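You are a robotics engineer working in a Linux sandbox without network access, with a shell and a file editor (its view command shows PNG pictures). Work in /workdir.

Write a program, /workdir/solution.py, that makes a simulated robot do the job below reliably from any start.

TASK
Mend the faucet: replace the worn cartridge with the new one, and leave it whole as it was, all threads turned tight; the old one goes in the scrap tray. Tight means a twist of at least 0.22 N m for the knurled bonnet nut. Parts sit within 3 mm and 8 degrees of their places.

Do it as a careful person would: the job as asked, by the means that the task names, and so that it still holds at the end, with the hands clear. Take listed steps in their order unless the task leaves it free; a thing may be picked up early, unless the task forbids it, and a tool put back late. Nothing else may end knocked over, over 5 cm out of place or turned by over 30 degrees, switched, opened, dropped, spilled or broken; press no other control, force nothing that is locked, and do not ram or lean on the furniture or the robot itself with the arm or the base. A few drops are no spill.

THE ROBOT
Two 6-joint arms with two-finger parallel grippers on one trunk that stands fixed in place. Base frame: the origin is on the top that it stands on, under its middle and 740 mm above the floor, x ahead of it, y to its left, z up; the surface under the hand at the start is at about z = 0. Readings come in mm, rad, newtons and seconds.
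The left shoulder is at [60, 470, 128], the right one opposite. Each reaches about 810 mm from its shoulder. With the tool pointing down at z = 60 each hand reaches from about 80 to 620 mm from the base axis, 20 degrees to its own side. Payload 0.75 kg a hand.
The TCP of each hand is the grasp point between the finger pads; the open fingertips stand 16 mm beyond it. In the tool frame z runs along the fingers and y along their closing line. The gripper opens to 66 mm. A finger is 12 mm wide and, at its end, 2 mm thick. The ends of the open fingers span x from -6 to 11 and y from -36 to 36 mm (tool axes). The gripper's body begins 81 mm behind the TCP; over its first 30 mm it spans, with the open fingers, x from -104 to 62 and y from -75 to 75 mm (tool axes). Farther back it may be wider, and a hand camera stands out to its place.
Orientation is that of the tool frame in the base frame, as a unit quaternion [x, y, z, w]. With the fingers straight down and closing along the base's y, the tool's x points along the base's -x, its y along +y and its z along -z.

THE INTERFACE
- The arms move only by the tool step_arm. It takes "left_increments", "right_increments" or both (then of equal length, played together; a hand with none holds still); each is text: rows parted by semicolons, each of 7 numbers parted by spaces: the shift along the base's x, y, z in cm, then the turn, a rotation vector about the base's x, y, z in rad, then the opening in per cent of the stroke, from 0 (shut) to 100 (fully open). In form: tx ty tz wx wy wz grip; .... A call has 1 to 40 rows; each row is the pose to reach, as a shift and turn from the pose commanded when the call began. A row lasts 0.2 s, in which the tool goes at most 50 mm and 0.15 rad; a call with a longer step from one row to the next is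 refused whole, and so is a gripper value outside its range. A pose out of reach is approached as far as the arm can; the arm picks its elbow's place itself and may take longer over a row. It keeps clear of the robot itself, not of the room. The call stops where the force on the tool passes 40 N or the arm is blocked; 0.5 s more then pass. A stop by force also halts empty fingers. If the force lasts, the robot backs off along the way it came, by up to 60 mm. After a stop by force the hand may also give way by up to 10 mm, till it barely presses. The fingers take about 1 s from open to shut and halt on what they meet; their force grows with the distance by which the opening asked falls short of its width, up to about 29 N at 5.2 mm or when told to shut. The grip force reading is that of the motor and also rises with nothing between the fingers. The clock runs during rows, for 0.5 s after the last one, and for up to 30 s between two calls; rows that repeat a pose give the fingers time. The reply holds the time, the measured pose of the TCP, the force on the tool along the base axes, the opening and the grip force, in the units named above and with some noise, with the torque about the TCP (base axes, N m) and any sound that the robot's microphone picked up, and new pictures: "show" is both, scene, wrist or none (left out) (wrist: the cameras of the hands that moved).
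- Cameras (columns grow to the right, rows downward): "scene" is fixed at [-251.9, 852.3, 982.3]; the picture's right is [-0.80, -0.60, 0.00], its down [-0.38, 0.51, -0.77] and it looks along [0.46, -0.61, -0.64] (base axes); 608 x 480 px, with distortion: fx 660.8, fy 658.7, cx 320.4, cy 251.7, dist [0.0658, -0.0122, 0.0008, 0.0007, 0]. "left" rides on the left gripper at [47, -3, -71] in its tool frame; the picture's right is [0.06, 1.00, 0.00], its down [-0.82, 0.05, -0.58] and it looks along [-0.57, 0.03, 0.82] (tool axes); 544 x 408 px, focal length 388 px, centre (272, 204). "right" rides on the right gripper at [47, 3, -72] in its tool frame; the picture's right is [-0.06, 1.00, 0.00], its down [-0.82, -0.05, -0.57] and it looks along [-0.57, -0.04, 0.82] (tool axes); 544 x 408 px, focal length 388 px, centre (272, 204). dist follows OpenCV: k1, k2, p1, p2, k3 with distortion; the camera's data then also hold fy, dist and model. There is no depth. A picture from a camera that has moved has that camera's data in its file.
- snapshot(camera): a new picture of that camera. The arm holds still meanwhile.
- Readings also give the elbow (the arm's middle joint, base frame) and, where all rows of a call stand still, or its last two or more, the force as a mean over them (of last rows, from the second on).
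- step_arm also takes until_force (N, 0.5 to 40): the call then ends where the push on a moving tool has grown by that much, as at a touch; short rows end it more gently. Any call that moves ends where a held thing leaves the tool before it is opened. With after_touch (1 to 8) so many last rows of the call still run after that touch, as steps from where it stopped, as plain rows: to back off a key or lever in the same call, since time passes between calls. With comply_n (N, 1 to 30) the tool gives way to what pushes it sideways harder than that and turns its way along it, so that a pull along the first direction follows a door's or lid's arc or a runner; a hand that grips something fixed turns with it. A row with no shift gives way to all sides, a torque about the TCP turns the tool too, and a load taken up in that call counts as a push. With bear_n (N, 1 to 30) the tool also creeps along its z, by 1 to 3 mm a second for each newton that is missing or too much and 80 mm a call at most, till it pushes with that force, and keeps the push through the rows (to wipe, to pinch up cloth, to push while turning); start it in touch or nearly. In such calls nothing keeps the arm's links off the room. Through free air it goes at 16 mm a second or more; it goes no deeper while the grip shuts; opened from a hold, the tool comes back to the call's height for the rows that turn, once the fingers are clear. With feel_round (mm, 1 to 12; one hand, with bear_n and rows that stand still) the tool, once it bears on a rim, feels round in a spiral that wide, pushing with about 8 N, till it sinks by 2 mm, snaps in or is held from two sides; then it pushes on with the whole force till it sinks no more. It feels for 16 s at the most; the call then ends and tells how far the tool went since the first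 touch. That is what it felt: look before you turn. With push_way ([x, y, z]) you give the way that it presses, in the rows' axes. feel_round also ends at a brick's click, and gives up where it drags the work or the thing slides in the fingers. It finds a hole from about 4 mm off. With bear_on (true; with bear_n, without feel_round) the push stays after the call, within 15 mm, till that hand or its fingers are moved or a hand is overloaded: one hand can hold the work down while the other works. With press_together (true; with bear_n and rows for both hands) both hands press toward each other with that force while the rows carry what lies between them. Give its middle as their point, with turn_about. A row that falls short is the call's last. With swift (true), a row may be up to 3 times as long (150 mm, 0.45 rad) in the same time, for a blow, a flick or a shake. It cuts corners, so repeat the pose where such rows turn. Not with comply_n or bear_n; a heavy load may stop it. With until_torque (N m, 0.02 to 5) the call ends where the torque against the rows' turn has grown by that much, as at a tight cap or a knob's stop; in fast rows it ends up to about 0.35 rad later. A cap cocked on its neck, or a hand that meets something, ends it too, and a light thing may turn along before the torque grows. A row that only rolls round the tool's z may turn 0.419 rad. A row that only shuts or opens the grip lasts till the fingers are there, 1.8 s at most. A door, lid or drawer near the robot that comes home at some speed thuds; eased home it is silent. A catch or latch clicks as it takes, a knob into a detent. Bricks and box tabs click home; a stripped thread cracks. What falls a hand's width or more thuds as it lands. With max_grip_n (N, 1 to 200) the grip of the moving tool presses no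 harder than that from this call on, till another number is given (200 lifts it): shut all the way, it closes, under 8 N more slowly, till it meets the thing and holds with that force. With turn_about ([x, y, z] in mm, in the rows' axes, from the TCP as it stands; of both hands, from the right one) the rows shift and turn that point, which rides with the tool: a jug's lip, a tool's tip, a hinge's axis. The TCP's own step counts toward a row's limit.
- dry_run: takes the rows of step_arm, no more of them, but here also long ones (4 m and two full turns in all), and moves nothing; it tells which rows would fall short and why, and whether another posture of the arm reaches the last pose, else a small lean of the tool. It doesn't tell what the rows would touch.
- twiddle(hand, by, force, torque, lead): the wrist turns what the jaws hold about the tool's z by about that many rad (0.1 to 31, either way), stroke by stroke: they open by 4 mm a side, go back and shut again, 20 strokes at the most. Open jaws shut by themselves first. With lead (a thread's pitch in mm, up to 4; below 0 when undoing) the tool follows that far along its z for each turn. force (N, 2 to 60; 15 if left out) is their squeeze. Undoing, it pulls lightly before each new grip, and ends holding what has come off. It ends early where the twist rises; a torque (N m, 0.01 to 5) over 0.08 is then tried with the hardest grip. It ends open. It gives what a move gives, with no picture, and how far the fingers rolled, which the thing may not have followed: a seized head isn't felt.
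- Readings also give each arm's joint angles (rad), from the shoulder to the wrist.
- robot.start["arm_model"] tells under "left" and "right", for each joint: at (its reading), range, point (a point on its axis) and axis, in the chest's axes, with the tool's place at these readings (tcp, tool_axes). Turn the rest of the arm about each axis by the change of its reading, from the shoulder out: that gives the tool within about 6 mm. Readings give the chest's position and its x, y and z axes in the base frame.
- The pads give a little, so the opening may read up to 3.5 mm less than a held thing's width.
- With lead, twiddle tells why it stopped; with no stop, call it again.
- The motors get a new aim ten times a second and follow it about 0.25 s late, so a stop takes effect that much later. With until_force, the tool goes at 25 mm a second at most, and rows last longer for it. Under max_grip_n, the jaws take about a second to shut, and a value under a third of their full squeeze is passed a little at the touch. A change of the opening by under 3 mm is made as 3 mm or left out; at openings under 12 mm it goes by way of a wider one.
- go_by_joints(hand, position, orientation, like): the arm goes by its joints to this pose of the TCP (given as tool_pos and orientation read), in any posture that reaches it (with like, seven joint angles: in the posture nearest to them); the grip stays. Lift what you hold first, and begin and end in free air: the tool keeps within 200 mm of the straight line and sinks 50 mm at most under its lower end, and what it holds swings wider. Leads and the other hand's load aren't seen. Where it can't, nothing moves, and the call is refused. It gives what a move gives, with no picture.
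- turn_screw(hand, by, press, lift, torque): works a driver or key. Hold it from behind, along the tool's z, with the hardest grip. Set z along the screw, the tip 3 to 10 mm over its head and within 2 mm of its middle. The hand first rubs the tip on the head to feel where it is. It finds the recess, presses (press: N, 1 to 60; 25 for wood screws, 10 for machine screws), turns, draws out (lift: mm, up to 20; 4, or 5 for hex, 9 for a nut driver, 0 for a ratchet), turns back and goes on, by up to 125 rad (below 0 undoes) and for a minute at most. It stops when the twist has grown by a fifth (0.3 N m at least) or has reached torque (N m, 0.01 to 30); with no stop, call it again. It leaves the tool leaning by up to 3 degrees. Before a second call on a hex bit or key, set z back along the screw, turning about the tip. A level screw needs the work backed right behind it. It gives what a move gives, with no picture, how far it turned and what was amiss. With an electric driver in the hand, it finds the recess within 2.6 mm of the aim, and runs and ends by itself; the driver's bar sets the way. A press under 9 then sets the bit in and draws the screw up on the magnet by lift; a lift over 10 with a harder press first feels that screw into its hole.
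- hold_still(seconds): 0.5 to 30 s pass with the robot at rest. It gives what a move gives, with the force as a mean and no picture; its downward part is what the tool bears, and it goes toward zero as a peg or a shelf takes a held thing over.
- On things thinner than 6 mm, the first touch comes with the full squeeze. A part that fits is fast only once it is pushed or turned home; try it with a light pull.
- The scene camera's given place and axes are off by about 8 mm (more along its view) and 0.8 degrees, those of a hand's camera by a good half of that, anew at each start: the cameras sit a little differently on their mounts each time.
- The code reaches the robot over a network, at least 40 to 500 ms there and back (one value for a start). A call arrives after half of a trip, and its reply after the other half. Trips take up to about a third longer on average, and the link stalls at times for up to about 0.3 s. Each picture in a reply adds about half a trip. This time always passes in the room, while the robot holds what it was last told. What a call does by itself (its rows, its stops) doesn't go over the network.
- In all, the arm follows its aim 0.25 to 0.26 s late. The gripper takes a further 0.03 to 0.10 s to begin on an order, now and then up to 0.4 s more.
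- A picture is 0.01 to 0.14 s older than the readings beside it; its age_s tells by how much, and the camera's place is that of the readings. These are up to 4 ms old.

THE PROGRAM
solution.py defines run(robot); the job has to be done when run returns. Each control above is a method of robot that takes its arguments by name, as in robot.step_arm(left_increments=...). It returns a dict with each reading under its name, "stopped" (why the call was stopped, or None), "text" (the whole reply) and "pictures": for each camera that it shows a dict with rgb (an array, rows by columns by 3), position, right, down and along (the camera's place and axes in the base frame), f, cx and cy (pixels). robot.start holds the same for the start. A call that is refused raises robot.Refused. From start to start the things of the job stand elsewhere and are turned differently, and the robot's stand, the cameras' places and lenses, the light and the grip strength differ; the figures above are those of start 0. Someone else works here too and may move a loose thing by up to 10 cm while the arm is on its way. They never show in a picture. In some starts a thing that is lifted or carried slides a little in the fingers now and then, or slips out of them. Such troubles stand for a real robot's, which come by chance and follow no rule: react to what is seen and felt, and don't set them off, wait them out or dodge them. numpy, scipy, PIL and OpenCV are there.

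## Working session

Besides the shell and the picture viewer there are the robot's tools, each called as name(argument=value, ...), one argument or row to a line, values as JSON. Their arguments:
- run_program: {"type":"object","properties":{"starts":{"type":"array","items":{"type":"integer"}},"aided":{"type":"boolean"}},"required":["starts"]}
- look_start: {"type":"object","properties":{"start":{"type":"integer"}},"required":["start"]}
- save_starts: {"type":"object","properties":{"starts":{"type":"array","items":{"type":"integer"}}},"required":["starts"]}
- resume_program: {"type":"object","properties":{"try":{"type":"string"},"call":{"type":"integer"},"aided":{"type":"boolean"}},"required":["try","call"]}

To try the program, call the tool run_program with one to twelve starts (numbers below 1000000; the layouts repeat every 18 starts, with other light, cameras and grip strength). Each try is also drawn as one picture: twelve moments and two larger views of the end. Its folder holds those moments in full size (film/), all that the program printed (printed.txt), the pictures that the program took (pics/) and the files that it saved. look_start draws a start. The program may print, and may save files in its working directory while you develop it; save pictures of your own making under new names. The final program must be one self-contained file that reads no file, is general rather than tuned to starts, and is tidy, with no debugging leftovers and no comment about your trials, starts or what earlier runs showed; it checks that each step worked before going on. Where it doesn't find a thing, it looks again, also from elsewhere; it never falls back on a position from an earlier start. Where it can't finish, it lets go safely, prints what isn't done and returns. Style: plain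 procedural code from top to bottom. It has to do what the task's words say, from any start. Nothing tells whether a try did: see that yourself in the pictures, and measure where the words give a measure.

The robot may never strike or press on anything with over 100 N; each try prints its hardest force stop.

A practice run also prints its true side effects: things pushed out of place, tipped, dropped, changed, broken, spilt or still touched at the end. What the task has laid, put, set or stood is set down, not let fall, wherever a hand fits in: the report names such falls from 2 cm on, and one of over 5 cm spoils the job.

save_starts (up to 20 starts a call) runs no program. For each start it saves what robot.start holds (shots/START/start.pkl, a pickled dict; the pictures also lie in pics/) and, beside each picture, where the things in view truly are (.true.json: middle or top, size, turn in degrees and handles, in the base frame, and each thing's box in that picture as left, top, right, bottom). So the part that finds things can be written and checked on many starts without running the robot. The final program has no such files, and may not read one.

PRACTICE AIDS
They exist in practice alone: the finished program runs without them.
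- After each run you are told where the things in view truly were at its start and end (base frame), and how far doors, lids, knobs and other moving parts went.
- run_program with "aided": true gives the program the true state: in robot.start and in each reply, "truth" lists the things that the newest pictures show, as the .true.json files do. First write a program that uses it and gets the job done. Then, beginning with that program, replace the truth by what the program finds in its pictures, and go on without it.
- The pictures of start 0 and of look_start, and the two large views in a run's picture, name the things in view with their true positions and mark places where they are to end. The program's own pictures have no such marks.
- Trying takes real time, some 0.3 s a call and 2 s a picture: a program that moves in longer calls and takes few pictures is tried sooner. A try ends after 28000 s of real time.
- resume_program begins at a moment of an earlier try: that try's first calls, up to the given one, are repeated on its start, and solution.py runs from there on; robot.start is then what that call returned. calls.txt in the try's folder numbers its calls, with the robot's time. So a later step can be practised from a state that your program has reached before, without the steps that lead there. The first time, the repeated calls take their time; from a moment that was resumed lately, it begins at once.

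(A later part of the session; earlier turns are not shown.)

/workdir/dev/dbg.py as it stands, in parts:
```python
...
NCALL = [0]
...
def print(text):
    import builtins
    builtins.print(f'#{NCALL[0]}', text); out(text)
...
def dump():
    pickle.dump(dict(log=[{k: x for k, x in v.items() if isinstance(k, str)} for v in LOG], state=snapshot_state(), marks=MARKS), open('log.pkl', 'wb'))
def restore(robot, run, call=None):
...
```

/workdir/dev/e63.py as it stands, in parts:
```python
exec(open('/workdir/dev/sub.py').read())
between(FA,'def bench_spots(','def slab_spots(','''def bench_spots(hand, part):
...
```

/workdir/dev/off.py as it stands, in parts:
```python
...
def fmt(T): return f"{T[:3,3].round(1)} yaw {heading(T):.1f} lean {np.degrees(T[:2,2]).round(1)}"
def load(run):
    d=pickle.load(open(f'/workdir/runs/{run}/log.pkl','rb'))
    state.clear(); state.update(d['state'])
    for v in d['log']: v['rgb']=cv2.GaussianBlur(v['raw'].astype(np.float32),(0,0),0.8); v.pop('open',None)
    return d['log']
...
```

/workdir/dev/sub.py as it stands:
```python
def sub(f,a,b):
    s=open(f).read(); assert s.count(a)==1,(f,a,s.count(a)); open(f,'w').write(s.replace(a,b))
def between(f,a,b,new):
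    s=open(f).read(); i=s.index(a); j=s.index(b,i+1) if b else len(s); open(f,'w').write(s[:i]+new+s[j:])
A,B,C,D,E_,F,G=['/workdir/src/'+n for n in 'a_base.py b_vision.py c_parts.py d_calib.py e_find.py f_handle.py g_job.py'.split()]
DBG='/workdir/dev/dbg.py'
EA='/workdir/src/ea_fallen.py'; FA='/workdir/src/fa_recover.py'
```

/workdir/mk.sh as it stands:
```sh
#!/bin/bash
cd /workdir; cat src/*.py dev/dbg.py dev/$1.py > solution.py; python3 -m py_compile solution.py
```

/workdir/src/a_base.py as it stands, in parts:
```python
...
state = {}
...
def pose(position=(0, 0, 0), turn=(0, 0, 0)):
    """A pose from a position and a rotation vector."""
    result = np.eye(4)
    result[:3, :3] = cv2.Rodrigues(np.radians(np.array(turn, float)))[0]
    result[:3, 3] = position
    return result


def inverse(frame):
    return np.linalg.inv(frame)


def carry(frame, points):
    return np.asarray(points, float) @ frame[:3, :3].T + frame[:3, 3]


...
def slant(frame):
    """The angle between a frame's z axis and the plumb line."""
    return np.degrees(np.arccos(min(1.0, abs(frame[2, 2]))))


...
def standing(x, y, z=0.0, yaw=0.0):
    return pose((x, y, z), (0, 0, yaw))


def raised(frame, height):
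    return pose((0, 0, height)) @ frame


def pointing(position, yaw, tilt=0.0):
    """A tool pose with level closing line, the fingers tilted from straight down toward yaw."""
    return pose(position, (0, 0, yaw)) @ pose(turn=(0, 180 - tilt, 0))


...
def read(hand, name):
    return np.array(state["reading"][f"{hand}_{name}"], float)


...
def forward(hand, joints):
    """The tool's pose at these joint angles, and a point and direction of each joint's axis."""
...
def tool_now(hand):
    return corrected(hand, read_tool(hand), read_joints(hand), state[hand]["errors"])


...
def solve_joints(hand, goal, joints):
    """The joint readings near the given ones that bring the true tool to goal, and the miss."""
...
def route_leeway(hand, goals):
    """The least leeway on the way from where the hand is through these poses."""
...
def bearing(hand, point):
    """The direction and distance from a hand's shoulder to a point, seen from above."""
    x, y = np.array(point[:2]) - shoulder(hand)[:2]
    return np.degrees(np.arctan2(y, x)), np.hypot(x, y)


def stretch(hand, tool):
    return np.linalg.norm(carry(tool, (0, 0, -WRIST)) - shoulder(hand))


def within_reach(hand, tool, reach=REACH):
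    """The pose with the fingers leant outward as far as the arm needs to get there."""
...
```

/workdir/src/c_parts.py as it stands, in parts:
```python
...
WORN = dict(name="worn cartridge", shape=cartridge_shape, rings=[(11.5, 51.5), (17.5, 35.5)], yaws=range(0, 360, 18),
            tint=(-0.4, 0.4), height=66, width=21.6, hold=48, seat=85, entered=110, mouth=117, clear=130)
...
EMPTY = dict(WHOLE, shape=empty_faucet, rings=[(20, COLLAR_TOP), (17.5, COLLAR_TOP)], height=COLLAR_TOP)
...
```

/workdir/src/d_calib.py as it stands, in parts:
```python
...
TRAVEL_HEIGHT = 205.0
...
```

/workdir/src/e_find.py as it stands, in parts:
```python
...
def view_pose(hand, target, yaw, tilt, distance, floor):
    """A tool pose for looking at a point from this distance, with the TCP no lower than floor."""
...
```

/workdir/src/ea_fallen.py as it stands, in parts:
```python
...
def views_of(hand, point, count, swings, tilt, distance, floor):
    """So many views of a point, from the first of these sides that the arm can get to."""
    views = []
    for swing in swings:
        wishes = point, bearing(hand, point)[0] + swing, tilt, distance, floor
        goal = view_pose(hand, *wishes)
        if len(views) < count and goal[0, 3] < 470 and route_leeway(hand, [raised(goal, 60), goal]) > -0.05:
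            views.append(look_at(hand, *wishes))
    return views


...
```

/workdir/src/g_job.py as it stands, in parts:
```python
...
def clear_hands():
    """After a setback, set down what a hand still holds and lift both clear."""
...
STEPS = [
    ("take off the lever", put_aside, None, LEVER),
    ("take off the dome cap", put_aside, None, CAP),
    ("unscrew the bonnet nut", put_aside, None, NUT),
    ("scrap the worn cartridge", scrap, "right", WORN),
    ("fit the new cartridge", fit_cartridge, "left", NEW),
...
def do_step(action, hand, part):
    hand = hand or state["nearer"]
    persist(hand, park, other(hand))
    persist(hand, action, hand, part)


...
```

```bash
cd /workdir; cat > /tmp/t1.py <<'EOF'
exec(open('/workdir/dev/off.py').read())
log=load('057_start5032')
hand='right'
v=[v for v in log if v['hand']=='right'][-1]
print([k for k in v if isinstance(k,str)])
j=v['joints']
T=forward(hand,j)[0]
def setread(j):
    T=forward(hand,j)[0]
    full=np.zeros(7); full[state[hand]['moving']]=j
    state['reading']={f'{hand}_joint angles':full,f'{hand}_tool_pos':T[:3,3],f'{hand}_orientation':Rotation.from_matrix(T[:3,:3]).as_quat()}
setread(j)
jj,_=solve_joints(hand,pointing((211,27,217),73),j); setread(jj); print(fmt(tool_now(hand)))
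for point in (np.array([211,24,132.]),np.array([300,60,132.]),np.array([330,0,132.]),np.array([200,100,132.])):
  print(point, bearing(hand,point))
  for swing in (80, 0, -80, 140, -140, 40, -40, 20, -20):
    goal=view_pose(hand,point,bearing(hand,point)[0]+swing,-5,180,TRAVEL_HEIGHT)
    print(swing,goal[:3,3].round(0),round(slant(goal)),round(stretch(hand,goal)),'old %.2f'%route_leeway(hand,[raised(goal,60),goal]),
      'new %.2f'%route_leeway(hand,[within_reach(hand,raised(goal,max(TRAVEL_HEIGHT-goal[2,3],0))),within_reach(hand,goal)]), carry(goal@state[hand]['mount'],(0,0,0)).round(0))
EOF
python3 /tmp/t1.py
```

```text
['hand', 'f', 'centre', 'tool', 'joints', 'width', 'given', 'raw', 'who', 'errors', 'mount', 'truth', 'clock', 'call', 'grip', 'holding', 'rgb']
[211.  27. 217.] yaw 73.0 lean [0. 0.]
[211.  24. 132.] (np.float64(73.01389146415916), np.float64(516.5334548700597))
80 [239.   4. 222.] 5 581 old -59.04 new 0.25 [273. -20. 296.]
0 [199.  -8. 222.] 5 580 old -63.22 new 0.31 [184. -46. 297.]
-80 [176.  25. 222.] 6 580 old -44.54 new 0.25 [136.  30. 296.]
140 [237.  32. 224.] 10 578 old -10.49 new 0.24 [271.  44. 302.]
-140 [196.  45. 225.] 11 575 old -2.78 new 0.24 [182.  75. 303.]
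40 [223.  -8. 222.] 5 582 old -40.08 new 0.26 [235. -47. 297.]
-40 [182.   7. 222.] 5 584 old -57.45 new 0.26 [146. -12. 297.]
20 [211. -10. 222.] 5 580 old -73.99 new 0.30 [210. -51. 297.]
-20 [189.  -2. 222.] 5 581 old -67.25 new 0.30 [162. -32. 297.]
[300.  60. 132.] (np.float64(65.64651859948287), np.float64(581.7662846882758))
80 [314.  14. 215.] 19 557 old 0.24 new 0.28 [334. -33. 283.]
0 [274.   7. 208.] 12 555 old 0.28 new 0.41 [246. -47. 268.]
-80 [257.  42. 216.] 20 555 old 0.24 new 0.27 [209.  31. 286.]
140 [315.  40. 225.] 27 553 old 0.24 new 0.26 [339.  26. 305.]
-140 [278.  59. 226.] 27 555 old 0.23 new 0.25 [259.  69. 308.]
40 [296.   4. 210.] 14 558 old 0.26 new 0.34 [295. -54. 272.]
-40 [259.  22. 210.] 15 555 old 0.25 new 0.30 [212. -12. 273.]
20 [285.   4. 208.] 12 555 old 0.28 new 0.41 [270. -55. 269.]
-20 [265.  14. 209.] 12 556 old 0.26 new 0.34 [226. -31. 270.]
[330.   0. 132.] (np.float64(60.13317391522863), np.float64(541.9834038049505))
80 [347. -35. 220.] 10 571 old 0.04 new 0.28 [370. -73. 293.]
0 [307. -37. 218.] 1 574 old -0.09 new 0.40 [280. -77. 288.]
-80 [292.  -1. 220.] 11 569 old 0.08 new 0.26 [249.   5. 294.]
140 [351.  -8. 225.] 17 567 old 0.13 new 0.26 [381. -12. 305.]
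-140 [316.  15. 226.] 17 569 old 0.09 new 0.25 [304.  40. 306.]
40 [329. -43. 218.] 5 572 old 0.01 new 0.34 [327. -91. 288.]
-40 [293. -20. 218.] 5 574 old -0.09 new 0.28 [249. -38. 289.]
20 [318. -41. 218.] 2 574 old -0.13 new 0.40 [303. -87. 288.]
-20 [299. -29. 218.] 2 575 old -3.47 new 0.31 [262. -59. 289.]
[200. 100. 132.] (np.float64(76.20999498751564), np.float64(586.9173791940395))
80 [221.  54. 214.] 21 551 old 0.24 new 0.27 [249.   9. 281.]
0 [184.  42. 207.] 13 554 old 0.30 new 0.48 [166. -17. 266.]
-80 [160.  71. 214.] 22 550 old 0.24 new 0.28 [115.  50. 283.]
140 [218.  81. 224.] 28 552 old 0.23 new 0.26 [244.  71. 305.]
-140 [178.  91. 225.] 29 549 old 0.24 new 0.26 [156.  95. 307.]
40 [206.  42. 208.] 16 552 old 0.25 new 0.31 [214. -18. 269.]
-40 [166.  54. 209.] 16 554 old 0.25 new 0.32 [127.  10. 271.]
20 [195.  41. 207.] 13 555 old 0.26 new 0.36 [191. -21. 267.]
-20 [174.  47. 208.] 13 556 old 0.26 new 0.36 [144.  -5. 268.]
```

```bash
cd /workdir; cp -r src src_old8; python3 - <<'EOF'
exec(open('/workdir/dev/sub.py').read())
sub(EA,'''        goal = view_pose(hand, *wishes)
        if len(views) < count and goal[0, 3] < 470 and route_leeway(hand, [raised(goal, 60), goal]) > -0.05:
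''','''        goal = view_pose(hand, *wishes)
        way = [within_reach(hand, raised(goal, rise)) for rise in (max(TRAVEL_HEIGHT - goal[2, 3], 0), 0)]
        if len(views) < count and goal[0, 3] < 470 and route_leeway(hand, way) > -0.05:
''')
EOF
./mk.sh full
```

```text
(no output)
```

run_program(
  starts=[5032,3000,3004,3010],
  aided=true,
)

```text
start 5032: the program ran to its end; ended at 908 s after 586 calls; force stops 0; side effects: none; picture: runs/058_start5032/film.png
truly, at the start (base frame, mm): faucet middle [191.0, 55.0, 59.0], turned -155.0 degrees; new cartridge middle [246.0, 332.0, 37.0], turned 6.0 degrees; chrome dome cap middle [206.0, 23.0, 121.0], turned -155.0 degrees; chrome lever handle middle [190.0, 57.0, 150.0], turned -155.0 degrees; scrap tray top [308.0, -260.0, 4.0], turned -84.0 degrees; scrap tray middle [308.0, -260.0, 15.0], turned -84.0 degrees; faucet leaflet middle [535.0, 339.0, 133.0], turned -90.0 degrees; white parts tray middle [252.0, 358.0, 8.0], turned -75.0 degrees
truly, at the end (base frame, mm): faucet middle [191.0, 56.0, 59.0], turned -154.0 degrees; chrome dome cap middle [206.0, 24.0, 121.0], turned -159.0 degrees; chrome lever handle middle [189.0, 58.0, 150.0], turned -153.0 degrees; worn cartridge middle [308.0, -256.0, 37.0], turned 174.0 degrees; scrap tray top [308.0, -260.0, 4.0], turned -84.0 degrees; white parts tray middle [252.0, 358.0, 8.0], turned -75.0 degrees; scrap tray middle [308.0, -260.0, 15.0], turned -84.0 degrees; faucet leaflet middle [535.0, 339.0, 133.0], turned -90.0 degrees; orange crew t-shirt middle [507.0, -368.0, 44.0], its own corners (two of the hem, then the upper outer ends) [[413.0, -375.0, 3.0], [517.0, -349.0, 2.0], [426.0, -496.0, 12.0], [438.0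, -308.0, 1.0]], the middle of its top edge [617.0, -399.0, 5.0], 12% lying open
#303 Setback: the new cartridge slipped out of the left hand.
#586 undone 4 snapped True

start 3000: the program ran to its end; ended at 994 s after 604 calls; force stops 0; side effects: none; picture: runs/058_start3000/film.png
truly, at the start (base frame, mm): faucet middle [207.0, 32.0, 59.0], turned -113.0 degrees; new cartridge middle [288.0, 355.0, 37.0], turned 48.0 degrees; chrome dome cap middle [239.0, 18.0, 121.0], turned -113.0 degrees; chrome lever handle middle [205.0, 33.0, 150.0], turned -113.0 degrees; scrap tray top [234.0, -245.0, 4.0], turned -85.0 degrees; faucet leaflet middle [509.0, 223.0, 133.0], turned -85.0 degrees; scrap tray middle [234.0, -245.0, 15.0], turned -85.0 degrees; white parts tray middle [257.0, 336.0, 8.0], turned -58.0 degrees
truly, at the end (base frame, mm): faucet middle [207.0, 33.0, 59.0], turned -113.0 degrees; chrome dome cap middle [240.0, 19.0, 121.0], turned -113.0 degrees; chrome lever handle middle [205.0, 33.0, 150.0], turned -113.0 degrees; worn cartridge middle [233.0, -245.0, 37.0], turned -133.0 degrees; scrap tray top [234.0, -245.0, 4.0], turned -85.0 degrees; white parts tray middle [257.0, 336.0, 8.0], turned -58.0 degrees; orange crew t-shirt middle [507.0, -418.0, 44.0], its own corners (two of the hem, then the upper outer ends) [[413.0, -425.0, 3.0], [517.0, -399.0, 2.0], [426.0, -546.0, 12.0], [438.0, -358.0, 1.0]], the middle of its top edge [617.0, -449.0, 5.0], 12% lying open; scrap tray middle [234.0, -245.0, 15.0], turned -85.0 degrees; faucet leaflet middle [509.0, 223.0, 133.0], turned -85.0 degrees
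#208 Setback: the bonnet nut slipped out of the left hand.
#604 undone -3 snapped True

start 3004: the program ran to its end; ended at 921 s after 595 calls; force stops 0; side effects: none; picture: runs/058_start3004/film.png
truly, at the start (base frame, mm): faucet middle [311.0, 21.0, 59.0], turned -146.0 degrees; new cartridge middle [383.0, 331.0, 37.0], turned -173.0 degrees; chrome dome cap middle [331.0, -8.0, 121.0], turned -146.0 degrees; chrome lever handle middle [310.0, 23.0, 150.0], turned -146.0 degrees; scrap tray top [319.0, -254.0, 4.0], turned -58.0 degrees; scrap tray middle [319.0, -254.0, 15.0], turned -58.0 degrees; white parts tray middle [351.0, 303.0, 8.0], turned -104.0 degrees; faucet leaflet middle [613.0, 205.0, 133.0], turned -87.0 degrees
truly, at the end (base frame, mm): faucet middle [311.0, 16.0, 59.0], turned -148.0 degrees; new cartridge middle [329.0, -14.0, 118.0], turned -148.0 degrees; chrome dome cap middle [329.0, -14.0, 121.0], turned -154.0 degrees; chrome lever handle middle [309.0, 18.0, 150.0], turned -148.0 degrees; worn cartridge middle [317.0, -251.0, 37.0], turned -168.0 degrees; scrap tray top [319.0, -254.0, 4.0], turned -58.0 degrees; white parts tray middle [351.0, 303.0, 8.0], turned -104.0 degrees; scrap tray middle [319.0, -254.0, 15.0], turned -58.0 degrees; orange crew t-shirt middle [557.0, -418.0, 44.0], its own corners (two of the hem, then the upper outer ends) [[463.0, -425.0, 3.0], [567.0, -399.0, 2.0], [476.0, -546.0, 12.0], [488.0, -358.0, 1.0]], the middle of its top edge [667.0, -449.0, 5.0], 12% lying open
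#595 undone -6 snapped True

start 3010: the program ran to its end; ended at 840 s after 572 calls; force stops 0; side effects: none; picture: runs/058_start3010/film.png
truly, at the start (base frame, mm): faucet middle [277.0, 62.0, 59.0], turned -56.0 degrees; new cartridge middle [330.0, 356.0, 37.0], turned -140.0 degrees; chrome dome cap middle [306.0, 81.0, 121.0], turned -56.0 degrees; chrome lever handle middle [274.0, 60.0, 150.0], turned -56.0 degrees; scrap tray top [332.0, -322.0, 4.0], turned -101.0 degrees; white parts tray middle [311.0, 322.0, 8.0], turned -114.0 degrees; faucet leaflet middle [593.0, 187.0, 133.0], turned -98.0 degrees; scrap tray middle [332.0, -322.0, 15.0], turned -101.0 degrees
truly, at the end (base frame, mm): faucet middle [275.0, 58.0, 59.0], turned -58.0 degrees; chrome dome cap middle [305.0, 76.0, 121.0], turned -57.0 degrees; chrome lever handle middle [273.0, 56.0, 150.0], turned -58.0 degrees; worn cartridge middle [334.0, -320.0, 37.0], turned -95.0 degrees; scrap tray top [332.0, -322.0, 4.0], turned -101.0 degrees; scrap tray middle [332.0, -322.0, 15.0], turned -101.0 degrees; white parts tray middle [311.0, 322.0, 8.0], turned -114.0 degrees; orange crew t-shirt middle [557.0, -418.0, 44.0], its own corners (two of the hem, then the upper outer ends) [[463.0, -425.0, 3.0], [567.0, -399.0, 2.0], [476.0, -546.0, 12.0], [488.0, -358.0, 1.0]], the middle of its top edge [667.0, -449.0, 5.0], 12% lying open
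#572 undone -5 snapped True
```

```bash
cd /workdir; awk 'NR>=296 && NR<=310' runs/057_start5032/calls.txt | cut -c1-170; ls dev; cat dev/full.py
```

```text
296 482.8 s step_arm
297 483.6 s step_arm
298 485.3 s step_arm
299 486.3 s step_arm
300 487.9 s step_arm
301 489.9 s step_arm
302 491.2 s step_arm
303 496.6 s step_arm
304 498.2 s step_arm
305 499.2 s step_arm
306 501.1 s step_arm
307 502.1 s step_arm
308 503.9 s step_arm
309 504.9 s step_arm
310 506.4 s step_arm
base.py
cal.pkl
cases.py
clean_v1.py
dbg.py
dims.py
drop1.py
e1.py
e10.py
e11.py
e12.py
e13.py
e14.py
e15.py
e16.py
e17.py
e18.py
e19.py
e2.py
e3.py
e4.py
e5.py
e6.py
e60.py
e61.py
e62.py
e63.py
e7.py
e8.py
e9.py
full.py
goon.py
goon.txt
mc.pkl
mc.py
mc2.py
mont.py
off.py
places.pkl
r1.py
rec1.py
rec2.py
rec3.py
rec4.py
rec5.py
rec6.py
show.sh
sub.py
sumry.py
t1.py
t10.py
t11.py
t12.py
t13.py
t14.py
t15.py
t16.py
t17.py
t18.py
t19.py
t2.py
t20.py
t21.py
t22.py
t23.py
t24.py
t25.py
t26.py
t27.py
t28.py
t29.py
t3.py
t30.py
t31.py
t32.py
t33.py
t4.py
t40.py
t41.py
t42.py
t43.py
t44.py
t45.py
t46.py
t47.py
t48.py
t49.py
t5.py
t50.py
t51.py
t52.py
t53.py
t54.py
t55.py
t6.py
t60.py
t61.py
t62.py
t63.py
t64.py
t65.py
t66.py
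t67.py
t7.py
t8.py
t9.py
vt.py
```

```bash
cd /workdir; cat > dev/rec7.py <<'EOF'
def run(robot):
    restore(robot, '057_start5032', 206)
    NCALL[0] = 259
    state['places']['worn cartridge'] = standing(211.3, 25.9, 117, -155)
    state['stage'] = EMPTY
    state['scrap'] = [np.array([314., -257.])]
    state['right'].update(holding=WORN, shape=WORN['shape'], width=WORN['width'], opening=0, parked=False, tilt=0, strain=np.zeros(6))
    state['right']['grip'] = inverse(tool_now('right')) @ state['places']['worn cartridge']
    state['left'].update(opening=0, parked=False, strain=np.zeros(6), retreat=tool_now('left') @ pose((0, 0, -100)))
    try:
        clear_hands()
        for _, *a in STEPS[3:5]: do_step(*a)
    finally: dump()
EOF
./mk.sh rec7
```

```text
(no output)
```

resume_program(
  try="057_start5032",
  call=259,
  aided=true,
)

```text
start 5032: the program ran to its end; ended at 843 s after 273 calls; force stops 0; side effects: none; picture: runs/059_start5032/film.png
truly, at the start (base frame, mm): faucet middle [191.0, 55.0, 59.0], turned -155.0 degrees; new cartridge middle [246.0, 332.0, 37.0], turned 6.0 degrees; chrome dome cap middle [206.0, 23.0, 121.0], turned -155.0 degrees; chrome lever handle middle [190.0, 57.0, 150.0], turned -155.0 degrees; scrap tray top [308.0, -260.0, 4.0], turned -84.0 degrees; scrap tray middle [308.0, -260.0, 15.0], turned -84.0 degrees; faucet leaflet middle [535.0, 339.0, 133.0], turned -90.0 degrees; white parts tray middle [252.0, 358.0, 8.0], turned -75.0 degrees
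truly, at the end (base frame, mm): faucet middle [191.0, 55.0, 59.0], turned -155.0 degrees; new cartridge middle [206.0, 24.0, 118.0], turned -156.0 degrees; knurled bonnet nut middle [67.0, 196.0, 8.0], turned 136.0 degrees; chrome dome cap middle [218.0, 224.0, 14.0], turned -140.0 degrees; chrome lever handle middle [115.0, 280.0, 13.0], turned -92.0 degrees; worn cartridge middle [310.0, -257.0, 37.0], turned 172.0 degrees; scrap tray top [308.0, -260.0, 4.0], turned -84.0 degrees; scrap tray middle [308.0, -260.0, 15.0], turned -84.0 degrees; orange crew t-shirt middle [507.0, -368.0, 44.0], its own corners (two of the hem, then the upper outer ends) [[413.0, -375.0, 3.0], [517.0, -349.0, 2.0], [426.0, -496.0, 12.0], [438.0, -308.0, 1.0]], the middle of its top edge [617.0, -399.0, 5.0], 12% lying open; white parts tray middle [252.0, 358.0, 8.0], turned -75.0 degrees
#400 Setback: the worn cartridge slipped out of the right hand.
```

```bash
cd /workdir; grep '^\*\*' runs/059_start5032/trace.txt | cut -c1-220
```

```text
** == call 265 scrap worn cartridge
**   exact_place #274 [211.  23. 132.] score 0.16 [210.  23. 129.] up 3 low 95 | worn cartridge [205.0, 23.0, 128.0] yaw -155.0 tilt 3 z [93.0, 162.0]
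**   plan_grip #274 right at [ 0.  0. 46.] w 23 tilt 3 yline 0.00 x -0.05
**   pull #297 False 4 steps Fz -16..-7 side 7
**   hold_down #318  l t=509.0 p=[288.4  30.2  54.5] yaw=-7.4 z=[-23.  -18.4] F=[-0.5, 7.3, 24.1] T=[0.17, 0.19, -0.1] w=0.0 12 steps Fz -1..24 side 7
**   pull #326 True 8 steps Fz -21..-3 side 11
**   take_fallen #333  r t=530.4 p=[212.   27.8 198. ] yaw=80.6 z=[0.4 4.2] u=[212.   29.3 144.9] F=[-0.3, -0.5, -0.9] T=[-0.03, -0.03, 0.01] w=21.4 
**   check_grip #334 0.70 [ -1.9  -0.4 -52.2] yaw -83.2 lean [-1.3  0.7]
**   plan_landing #334 [  95. -190.    0.] up 0 tilt 1
**   check_grip #337 0.74 [ -1.6  -0.  -53.5] yaw -85.3 lean [-1.2 -0.2]
**   set_down #356 [  95. -190.    0.] yaw 120.0 4 steps Fz 2..9 side 3
**   exact_place #371 [  95. -190.   18.] score 0.24 [  97. -189.   36.] up 0 low 3 | worn cartridge [92.0, -191.0, 33.0] yaw -31.0 tilt 0 z [0.0, 66.0]
**   find_scrap_tray #375 [ 315. -258.] looks 1
**   locate #379 worn cartridge [  96.6 -189.4    1. ] yaw -34.9 moved [-0.2 -0.5 -2. ] tilt 0 looks 1
**   locate #381 worn cartridge [  95.8 -189.3    0.1] yaw -32.2 moved [-0.8  0.1 -0.9] tilt 0 looks 1
**   fit_upright #386 worn cartridge 0.83 moved [-0.2  0.2  0.8]
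**       #400 move<travel<set_down<scrap<persist<d heard: thud | stopped in row 9 (right hand): the held thing ..e held thing left the tool; the commanded pose is now the measured one
** Setback: the worn cartridge slipped out of the right hand.
**   exact_place #417 [  95. -186.   18.] score 0.23 [  98. -192.   36.] up 0 low 3 | worn cartridge [93.0, -194.0, 33.0] yaw -36.0 tilt 0 z [0.0, 66.0]
**   find_scrap_tray #421 [ 315. -258.] looks 1
**   locate #425 worn cartridge [  97.5 -192.8    0.9] yaw -40.2 moved [-0.6 -0.7 -1.8] tilt 0 looks 1
**   locate #427 worn cartridge [  97.1 -192.5    0.2] yaw -37.1 moved [-0.4  0.3 -0.6] tilt 0 looks 1
**   fit_upright #431 worn cartridge 0.76 moved [0.  0.  0.8]
**   check_grip #439 0.83 [ -2.4  -0.1 -55.4] yaw 132.7 lean [0.3 0.1]
**   set_down #453 [ 314.6 -257.6    4. ] yaw 171.7 4 steps Fz 2..10 side 3
**   find_scrap_tray #456 [ 315. -258.] looks 1
** == call 456 fit_cartridge new cartridge
**   locate #462 EMPTY [215.   24.3   0.9] yaw -154.4 l moved [-0.   0.6  0.2] tilt 0 looks 1
**   locate #466 new cartridge [253.2 334.6   2.4] yaw 6.0 moved [ 1.  -0.7  0.4] tilt 0 looks 1
**   locate #470 new cartridge [251.9 336.2   2.3] yaw 5.6 moved [-1.4  1.6 -0. ] tilt 0 looks 1
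**   fit_upright #474 new cartridge 0.83 moved [-0.2  0.1  0.5]
**   check_grip #485 0.78 [ -1.4   0.5 -53.5] yaw -77.2 lean [ 0.5 -0. ]
**   feel_in #500 True 5 steps Fz 0..2 side 5 u=[215.8  23.5 109.7]
**   feel_in #525 False 25 steps Fz 2..31 side 9 u=[215.8  22.8  84.8]
**   check_grip #526 0.81 [ -2.1   0.3 -53.4] yaw -77.2 lean [1.2 0.2]
```

```bash
cd /workdir; cat src/*.py > solution.py; python3 -m py_compile solution.py; wc -l solution.py; awk 'length>120' solution.py | wc -l; grep -n -i -E 'truth|open\(|pickle|debug|trial|TODO|start ?[0-9]|print\(' solution.py; python3 - <<'EOF'
import ast,re
s=open('/workdir/solution.py').read()
t=ast.parse(s)
names=[n.name for n in t.body if isinstance(n,(ast.FunctionDef,ast.ClassDef))]
for n in t.body:
    if isinstance(n,ast.Assign):
        for tg in n.targets:
            names+=[x.id for x in ast.walk(tg) if isinstance(x,ast.Name)]
    if isinstance(n,(ast.Import,ast.ImportFrom)):
        names+=[(a.asname or a.name) for a in n.names]
print('unused:',[n for n in names if len(re.findall(r'\b'+n+r'\b',s))<2])
import collections
print('dups:',[n for n,c in collections.Counter(names).items() if c>1])
# unused args
for f in ast.walk(t):
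    if isinstance(f,ast.FunctionDef):
        used={x.id for x in ast.walk(f) if isinstance(x,ast.Name)}
        un=[a.arg for a in f.args.args if a.arg not in used]
        if un: print(f.name,un)
EOF
python3 -m pyflakes solution.py 2>&1 | head; grep -n -B1 -A1 '^# -----' solution.py | head -80
```

```text
2331 solution.py
0
622:    def residuals(trial, measured, scale):
624:                                 in zip(sights, frames(trial), measured)]) / scale
625:        return np.r_[0.7 * np.sign(pixels) * np.sqrt(np.log1p(pixels ** 2)), trial / spread]
973:    points = [footprint(each, state["places"][each["name"]]) for each in PARTS
978:def footprint(part, place):
1159:            nearest = [np.linalg.norm(points - point, axis=1).argmin() for point in footprint(part, place)]
1848:              for point in footprint(each, state["places"][each["name"]])]
2014:            ends = np.vstack([footprint(part, place), carry(place @ tool, [(0, -25, 0), (0, 25, 0)])[:, :2]])
2305:            print(f"Setback: {setback}.")
2325:        print(f"Stopped: {trouble}. Not done: " + ", ".join(words for words, *_ in remaining) + ".")
unused: []
dups: ['NEW', 'PROFILES']
lever_shape ['eye']
python3.13: No module named pyflakes
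45-
46:# ---------------------------------------------------------------- poses
47-
--
106-
107:# ---------------------------------------------------------------- the arms
108-
--
405-
406:# ---------------------------------------------------------------- pictures
407-
--
505-
506:# ---------------------------------------------------------------- outlines
507-# An outline is an array with a row for each sample: a point, a second point a little farther
--
675-
676:# ---------------------------------------------------------------- the parts' shapes
677-# A shape gives, for an eye in the part's frame, the outline and the dots (point, radius, colour).
--
823-
824:# ---------------------------------------------------------------- finding the faucet, calibrating
825-
--
964-
965:# ---------------------------------------------------------------- finding the other things
966-
--
1165-
1166:# ---------------------------------------------------------------- recognising a part in any posture
1167-# A solid is a closed profile (radius, height) turned about the part's axis; the lever's has its arm added.
--
1459-
1460:# ---------------------------------------------------------------- gripping and setting down
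1461-
--
1663-
1664:# ---------------------------------------------------------------- taking parts off the faucet
1665-
--
1771-
1772:# ---------------------------------------------------------------- putting parts on the faucet
1773-
--
1825-
1826:# ---------------------------------------------------------------- picking up a part that has fallen
1827-
--
2066-
2067:# ---------------------------------------------------------------- the nut's thread
2068-
--
2149-
2150:# ---------------------------------------------------------------- the job
2151-
```

```bash
cd /workdir; cat src/b_vision.py
```

```text
# ---------------------------------------------------------------- pictures

ANY, WARMER, COOLER, DARKER = range(4)      # how the inside of an outline differs from the outside


def given_camera(picture):
    camera = pose(picture["position"])
    axes = np.column_stack([picture["right"], picture["down"], picture["along"]])
    camera[:3, :3] = Rotation.from_matrix(axes).as_matrix()
    return camera


def look(hand):
    """A picture of the resting hand's camera, with the readings that go with it."""
    picture = step(hand, [np.zeros(6)] * 2, show="wrist")["pictures"][hand]
    return {
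        "hand": hand,
        "rgb": cv2.GaussianBlur(picture["rgb"].astype(np.float32), (0, 0), 0.8),
        "f": picture["f"],
        "centre": np.array([picture["cx"], picture["cy"]]),
        "tool": read_tool(hand),
        "joints": read_joints(hand),
        "width": float(read(hand, "grip_width")),
        "given": given_camera(picture),
    }


def mount(hand, errors=None):
    """The camera's pose in the tool's frame."""
    errors = state[hand]["errors"] if errors is None else errors
    return state[hand]["mount"] @ pose(errors[8:11], errors[11:14])


def tool_of(view, errors=None):
    errors = state[view["hand"]]["errors"] if errors is None else errors
    return corrected(view["hand"], view["tool"], view["joints"], errors)


def camera_of(view, errors=None):
    return tool_of(view, errors) @ mount(view["hand"], errors)


def project(view, in_camera, points):
    points = carry(in_camera, points)
    return view["centre"] + view["f"] * points[..., :2] / np.maximum(points[..., 2:], 1.0)


def on_level(view, pixels, height):
    """Where the lines of sight through these pixels meet a level plane."""
    camera = camera_of(view)
    flat = (np.atleast_2d(pixels) - view["centre"]) / view["f"]
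    rays = np.c_[flat, np.ones(len(flat))] @ camera[:3, :3].T
    return camera[:3, 3] + rays * (height - camera[2, 3]) / np.minimum(rays[:, 2:], -0.02)


def sample(image, pixels, outside=0):
    pixels = pixels.astype(np.float32)
    return cv2.remap(image, pixels[..., 0], pixels[..., 1], cv2.INTER_LINEAR,
                     borderMode=cv2.BORDER_CONSTANT, borderValue=outside)


def warmth(rgb):
    return np.log((rgb[..., 0] + 8) / (rgb[..., 2] + 8))


def redness(rgb):
    red, green, blue = np.moveaxis(rgb, -1, 0)
    return np.minimum(red - 2 * green + blue, red - blue) / (red + 25)


def blueness(rgb):
    red, green, blue = np.moveaxis(rgb, -1, 0)
    return (blue - (red + green) / 2) / (blue + 25)


def patches(score, level, smallest=5):
    """The patches where score passes level: rows of column, row and area."""
    count, _, stats, middles = cv2.connectedComponentsWithStats((score > level).astype(np.uint8))
    found = np.c_[middles, stats[:, cv2.CC_STAT_AREA]][1:count]
    return found[found[:, 2] >= smallest]


def find_dot(view, colour, pixel, radius, reach):
    """The middle of a dot of this colour and about this radius (pixels) near a pixel, or None."""
    span = int(reach + 2 * radius + 4)
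    grid = np.stack(np.meshgrid(*[np.arange(-span, span + 1)] * 2), -1) + np.round(pixel)
    score = colour(sample(view["rgb"], grid))
    smooth = cv2.blur(score, (int(radius) // 2 * 2 + 1,) * 2)
    smooth[np.linalg.norm(grid - pixel, axis=-1) > reach + radius] = -1
    peak = np.unravel_index(smooth.argmax(), smooth.shape)
    if smooth[peak] < 0.12:
        return None
    ground = max(np.median(score[np.linalg.norm(grid - grid[peak], axis=-1) < 2.2 * radius + 2]), 0)
    labels = cv2.connectedComponents((score > (smooth[peak] + ground) / 2).astype(np.uint8))[1]
    dot = labels == labels[peak]
    if labels[peak] == 0 or not 0.3 < dot.sum() / (np.pi * radius ** 2) < 1.7:
        return None
    return grid[dot].mean(0)


# ---------------------------------------------------------------- outlines
# An outline is an array with a row for each sample: a point, a second point a little farther
# along the edge (so that the inside lies to the left as the camera sees it) and the contrast.

def segment(start, end, contrast, count):
    start, end = np.array(start, float), np.array(end, float)
    points = start + (end - start) * ((np.arange(count) + 1) / (count + 1))[:, None]
    return np.c_[points, points + (end - start) / 100, np.full(count, contrast)]


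def arc(radius, height, contrast, middle=0.0, span=360.0, count=48):
    angles = np.radians(middle + span * ((np.arange(count) + 0.5) / count - 0.5))
    ends = [np.c_[radius * np.cos(a), radius * np.sin(a), np.full(count, height)]
            for a in (angles, angles + 0.01)]
    return np.c_[ends[0], ends[1], np.full(count, contrast)]


def unhidden(outline, eye, posts):
    """The samples that no post (radius, bottom, top) on the part's axis hides from the eye."""
    points = outline[:, :3]
    rays = eye - points
    keep = np.ones(len(points), bool)
    for radius, bottom, top in posts:
        first, last = [np.clip((z - points[:, 2]) / rays[:, 2], 0, 1) for z in (bottom, top)]
        nearest = -(points[:, :2] * rays[:, :2]).sum(1) / (rays[:, :2] ** 2).sum(1)
        passing = points[:, :2] + rays[:, :2] * np.clip(nearest, first, last)[:, None]
        keep &= (np.linalg.norm(passing, axis=1) > radius) | (last <= first)
    return outline[keep]


def finger_outline(width):
    pieces = []
    for side in (-1, 1):
        y = side * width / 2
        corners = [(-10.7, y, -30), (-2.6, y, FINGERTIP), (7.5, y, FINGERTIP),
                   (7.5, y + side * 1.1, FINGERTIP), (12, y + side * 19.3, -15)][::-side]
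        counts = [24, 6, 0, 20][::-side]
        pieces += [segment(a, b, DARKER, n) for a, b, n in zip(corners, corners[1:], counts) if n]
    return np.vstack(pieces)


def open_area(view):
    """Which pixels are free of the fingers and the picture's rim."""
    if "open" not in view:
        area = np.zeros(view["rgb"].shape[:2], np.uint8)
        area[3:-3, 3:-3] = 1
        in_camera = inverse(mount(view["hand"]))
        for side in (-1, 1):
            y = side * view["width"] / 2
            corners = [(-15, y, -55), (-2.6, y, FINGERTIP), (7.5, y, FINGERTIP),
                       (15, y + side * 32, -36), (15, y + side * 60, -36), (0, y + side * 60, -60)]
            hull = cv2.convexHull(project(view, in_camera, corners).astype(np.int32))
            cv2.fillConvexPoly(area, hull, 0)
            cv2.polylines(area, [hull], True, 0, 7)
        view["open"] = area
    return view["open"]


def find_edges(view, in_camera, outline, reach):
    """Search across each sample of an outline for its edge: model points, pixels and normals."""
    pixels = project(view, in_camera, outline[:, :3])
    along = project(view, in_camera, outline[:, 3:6]) - pixels
    normals = np.c_[-along[:, 1], along[:, 0]] / (np.linalg.norm(along, axis=1)[:, None] + 1e-9)
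    offsets = np.arange(-reach - 4, reach + 4.1, 0.5)
    lines = pixels[:, None] + normals[:, None] * offsets[:, None]
    colours = sample(view["rgb"], lines)
    slope = np.linalg.norm(gaussian_filter1d(colours, 1.5, axis=1, order=1), axis=2)
    inner, outer = np.roll(colours, 6, 1), np.roll(colours, -6, 1)
    warmer = warmth(inner) - warmth(outer)
    darker = np.log((outer.sum(2) + 30) / (inner.sum(2) + 30))
    contrast = outline[:, 6:7].astype(int)
    fitting = np.choose(contrast, [np.ones_like(warmer), warmer / 0.5, -warmer / 0.3, darker])
    usable = (sample(open_area(view), lines) > 0) | (contrast == DARKER)
    usable &= (np.abs(offsets) <= reach) & (fitting > 0.4) & (colours.min(2) + colours.max(2) > 0)
    usable &= (slope >= np.roll(slope, 1, 1)) & (slope > np.roll(slope, -1, 1)) & (slope > 1.0)
    nearness = 1 - 0.5 * (offsets / reach) ** 2
    score = np.where(usable, np.sqrt(slope) * np.minimum(fitting, 1) * nearness, 0)
    found = score.max(1) > 0
    rows, best = np.flatnonzero(found), score.argmax(1)[found]
    before, at, after = slope[rows, best - 1], slope[rows, best], slope[rows, best + 1]
    exact = offsets[best] + 0.25 * (before - after) / (before - 2 * at + after)
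    return outline[found, :3], pixels[found] + normals[found] * exact[:, None], normals[found]


def find_dots(view, in_camera, dots, reach):
    """Those dots of a shape that show: their points on the shape and their pixels."""
    found = []
    for point, radius, colour in dots:
        size = view["f"] * radius / np.linalg.norm(carry(in_camera, point))
        pixel = find_dot(view, colour, project(view, in_camera, point), size, reach)
        if pixel is not None:
            found.append((point, pixel))
    return found


def measure(view, in_camera, shape, reach):
    """Find a shape's edges and dots: their points on the shape, their pixels and normals."""
    outline, dots = shape(inverse(in_camera)[:3, 3])
    found = [find_edges(view, in_camera, outline, reach)]
    for point, pixel in find_dots(view, in_camera, dots, reach):
        found.append((np.tile(point, (8, 1)), np.tile(pixel, (8, 1)), np.tile(np.eye(2), (4, 1))))
    return [np.vstack(column) for column in zip(*found)]


def misfit(view, in_camera, measured):
    points, pixels, normals = measured
    return ((project(view, in_camera, points) - pixels) * normals).sum(1)


def fit(sights, frames, values, spread, reaches):
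    """Adjust values till the shapes lie on their edges.

    sights are pairs of view and shape, frames(values) gives each shape's pose in its camera,
    spread is how far each value is expected to be from 0, reaches are the search widths of the
    rounds. Returns the values and, for each sight, how many samples agree with them.
    """
    def residuals(trial, measured, scale):
        pixels = np.concatenate([misfit(view, frame, found) for (view, _), frame, found
                                 in zip(sights, frames(trial), measured)]) / scale
        return np.r_[0.7 * np.sign(pixels) * np.sqrt(np.log1p(pixels ** 2)), trial / spread]

    for reach in reaches:
        measured = [measure(view, frame, shape, reach) for (view, shape), frame in zip(sights, frames(values))]
        values = least_squares(residuals, values, args=(measured, max(0.7, reach / 5)),
                               x_scale=spread, max_nfev=12, ftol=1e-4).x
    agreeing = [int((np.abs(misfit(view, frame, found)) < 1.2).sum())
                for (view, _), frame, found in zip(sights, frames(values), measured)]
    return values, agreeing


def in_sight(view, in_camera, shape):
    """How many of a shape's samples lie in the open part of the picture."""
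    outline, dots = shape(inverse(in_camera)[:3, 3])
    points = np.vstack([outline[:, :3]] + [[point] * 8 for point, _, _ in dots])
    return int(sample(open_area(view), project(view, in_camera, points)[None]).sum())


def fit_part(view, shape, guess, pivot, spread, reaches=(12, 6, 3)):
    """A part's pose from one picture, and what share of it agrees; spread is in pivot's frame."""
    def placed(values):
        return pivot @ pose(values[:3], values[3:]) @ inverse(pivot) @ guess

    from_base = inverse(camera_of(view))
    values, agreeing = fit([(view, shape)], lambda values: [from_base @ placed(values)],
                           np.zeros(6), np.array(spread, float), reaches)
    return placed(values), agreeing[0] / max(in_sight(view, from_base @ placed(values), shape), 50)


def ring_places(view, rings, middle, span=130, count=4):
    """Where near middle an upright part with these level circles on it seems to stand."""
    steps = np.arange(-span - 26, span + 27)
    ground = np.stack(np.meshgrid(steps, steps, [0]), -1)[:, :, 0] + middle
    shades = np.log(view["rgb"] + 25)
    score = 0
    for radius, height in rings:
        pixels = project(view, inverse(camera_of(view)), ground + (0, 0, height))
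        plan, seen = sample(shades, pixels), sample(open_area(view), pixels)
        slopes = [cv2.Sobel(plan, cv2.CV_32F, *order) * seen[..., None] for order in ((1, 0), (0, 1))]
        for angle in np.arange(24) * np.pi / 12:
            across = np.abs(slopes[0] * np.cos(angle) + slopes[1] * np.sin(angle)).max(2)
            along = np.abs(slopes[1] * np.cos(angle) - slopes[0] * np.sin(angle)).max(2)
            x, y = 26 + round(radius * np.cos(angle)), 26 + round(radius * np.sin(angle))
            edge = (across - along) / (across + along + 0.2)
            score = score + edge[y:y + 2 * span + 1, x:x + 2 * span + 1]
    score = cv2.GaussianBlur(score.astype(np.float32), (0, 0), 0.8)
    peaks = np.argwhere(score == cv2.dilate(score, np.ones((15, 15))))
    peaks = peaks[np.argsort(-score[tuple(peaks.T)])[:count]]
    return [ground[row + 26, column + 26] for row, column in peaks]
```

```bash
cd /workdir; sed -i 's/\btrial\b/guess/g' src/b_vision.py; cat src/*.py > solution.py; python3 -m py_compile solution.py; awk 'length>120' solution.py | wc -l; cp solution.py dev/clean_v2.py; md5sum solution.py
```

```text
0
9cb02b168664b953b3e7702737003534  solution.py
```

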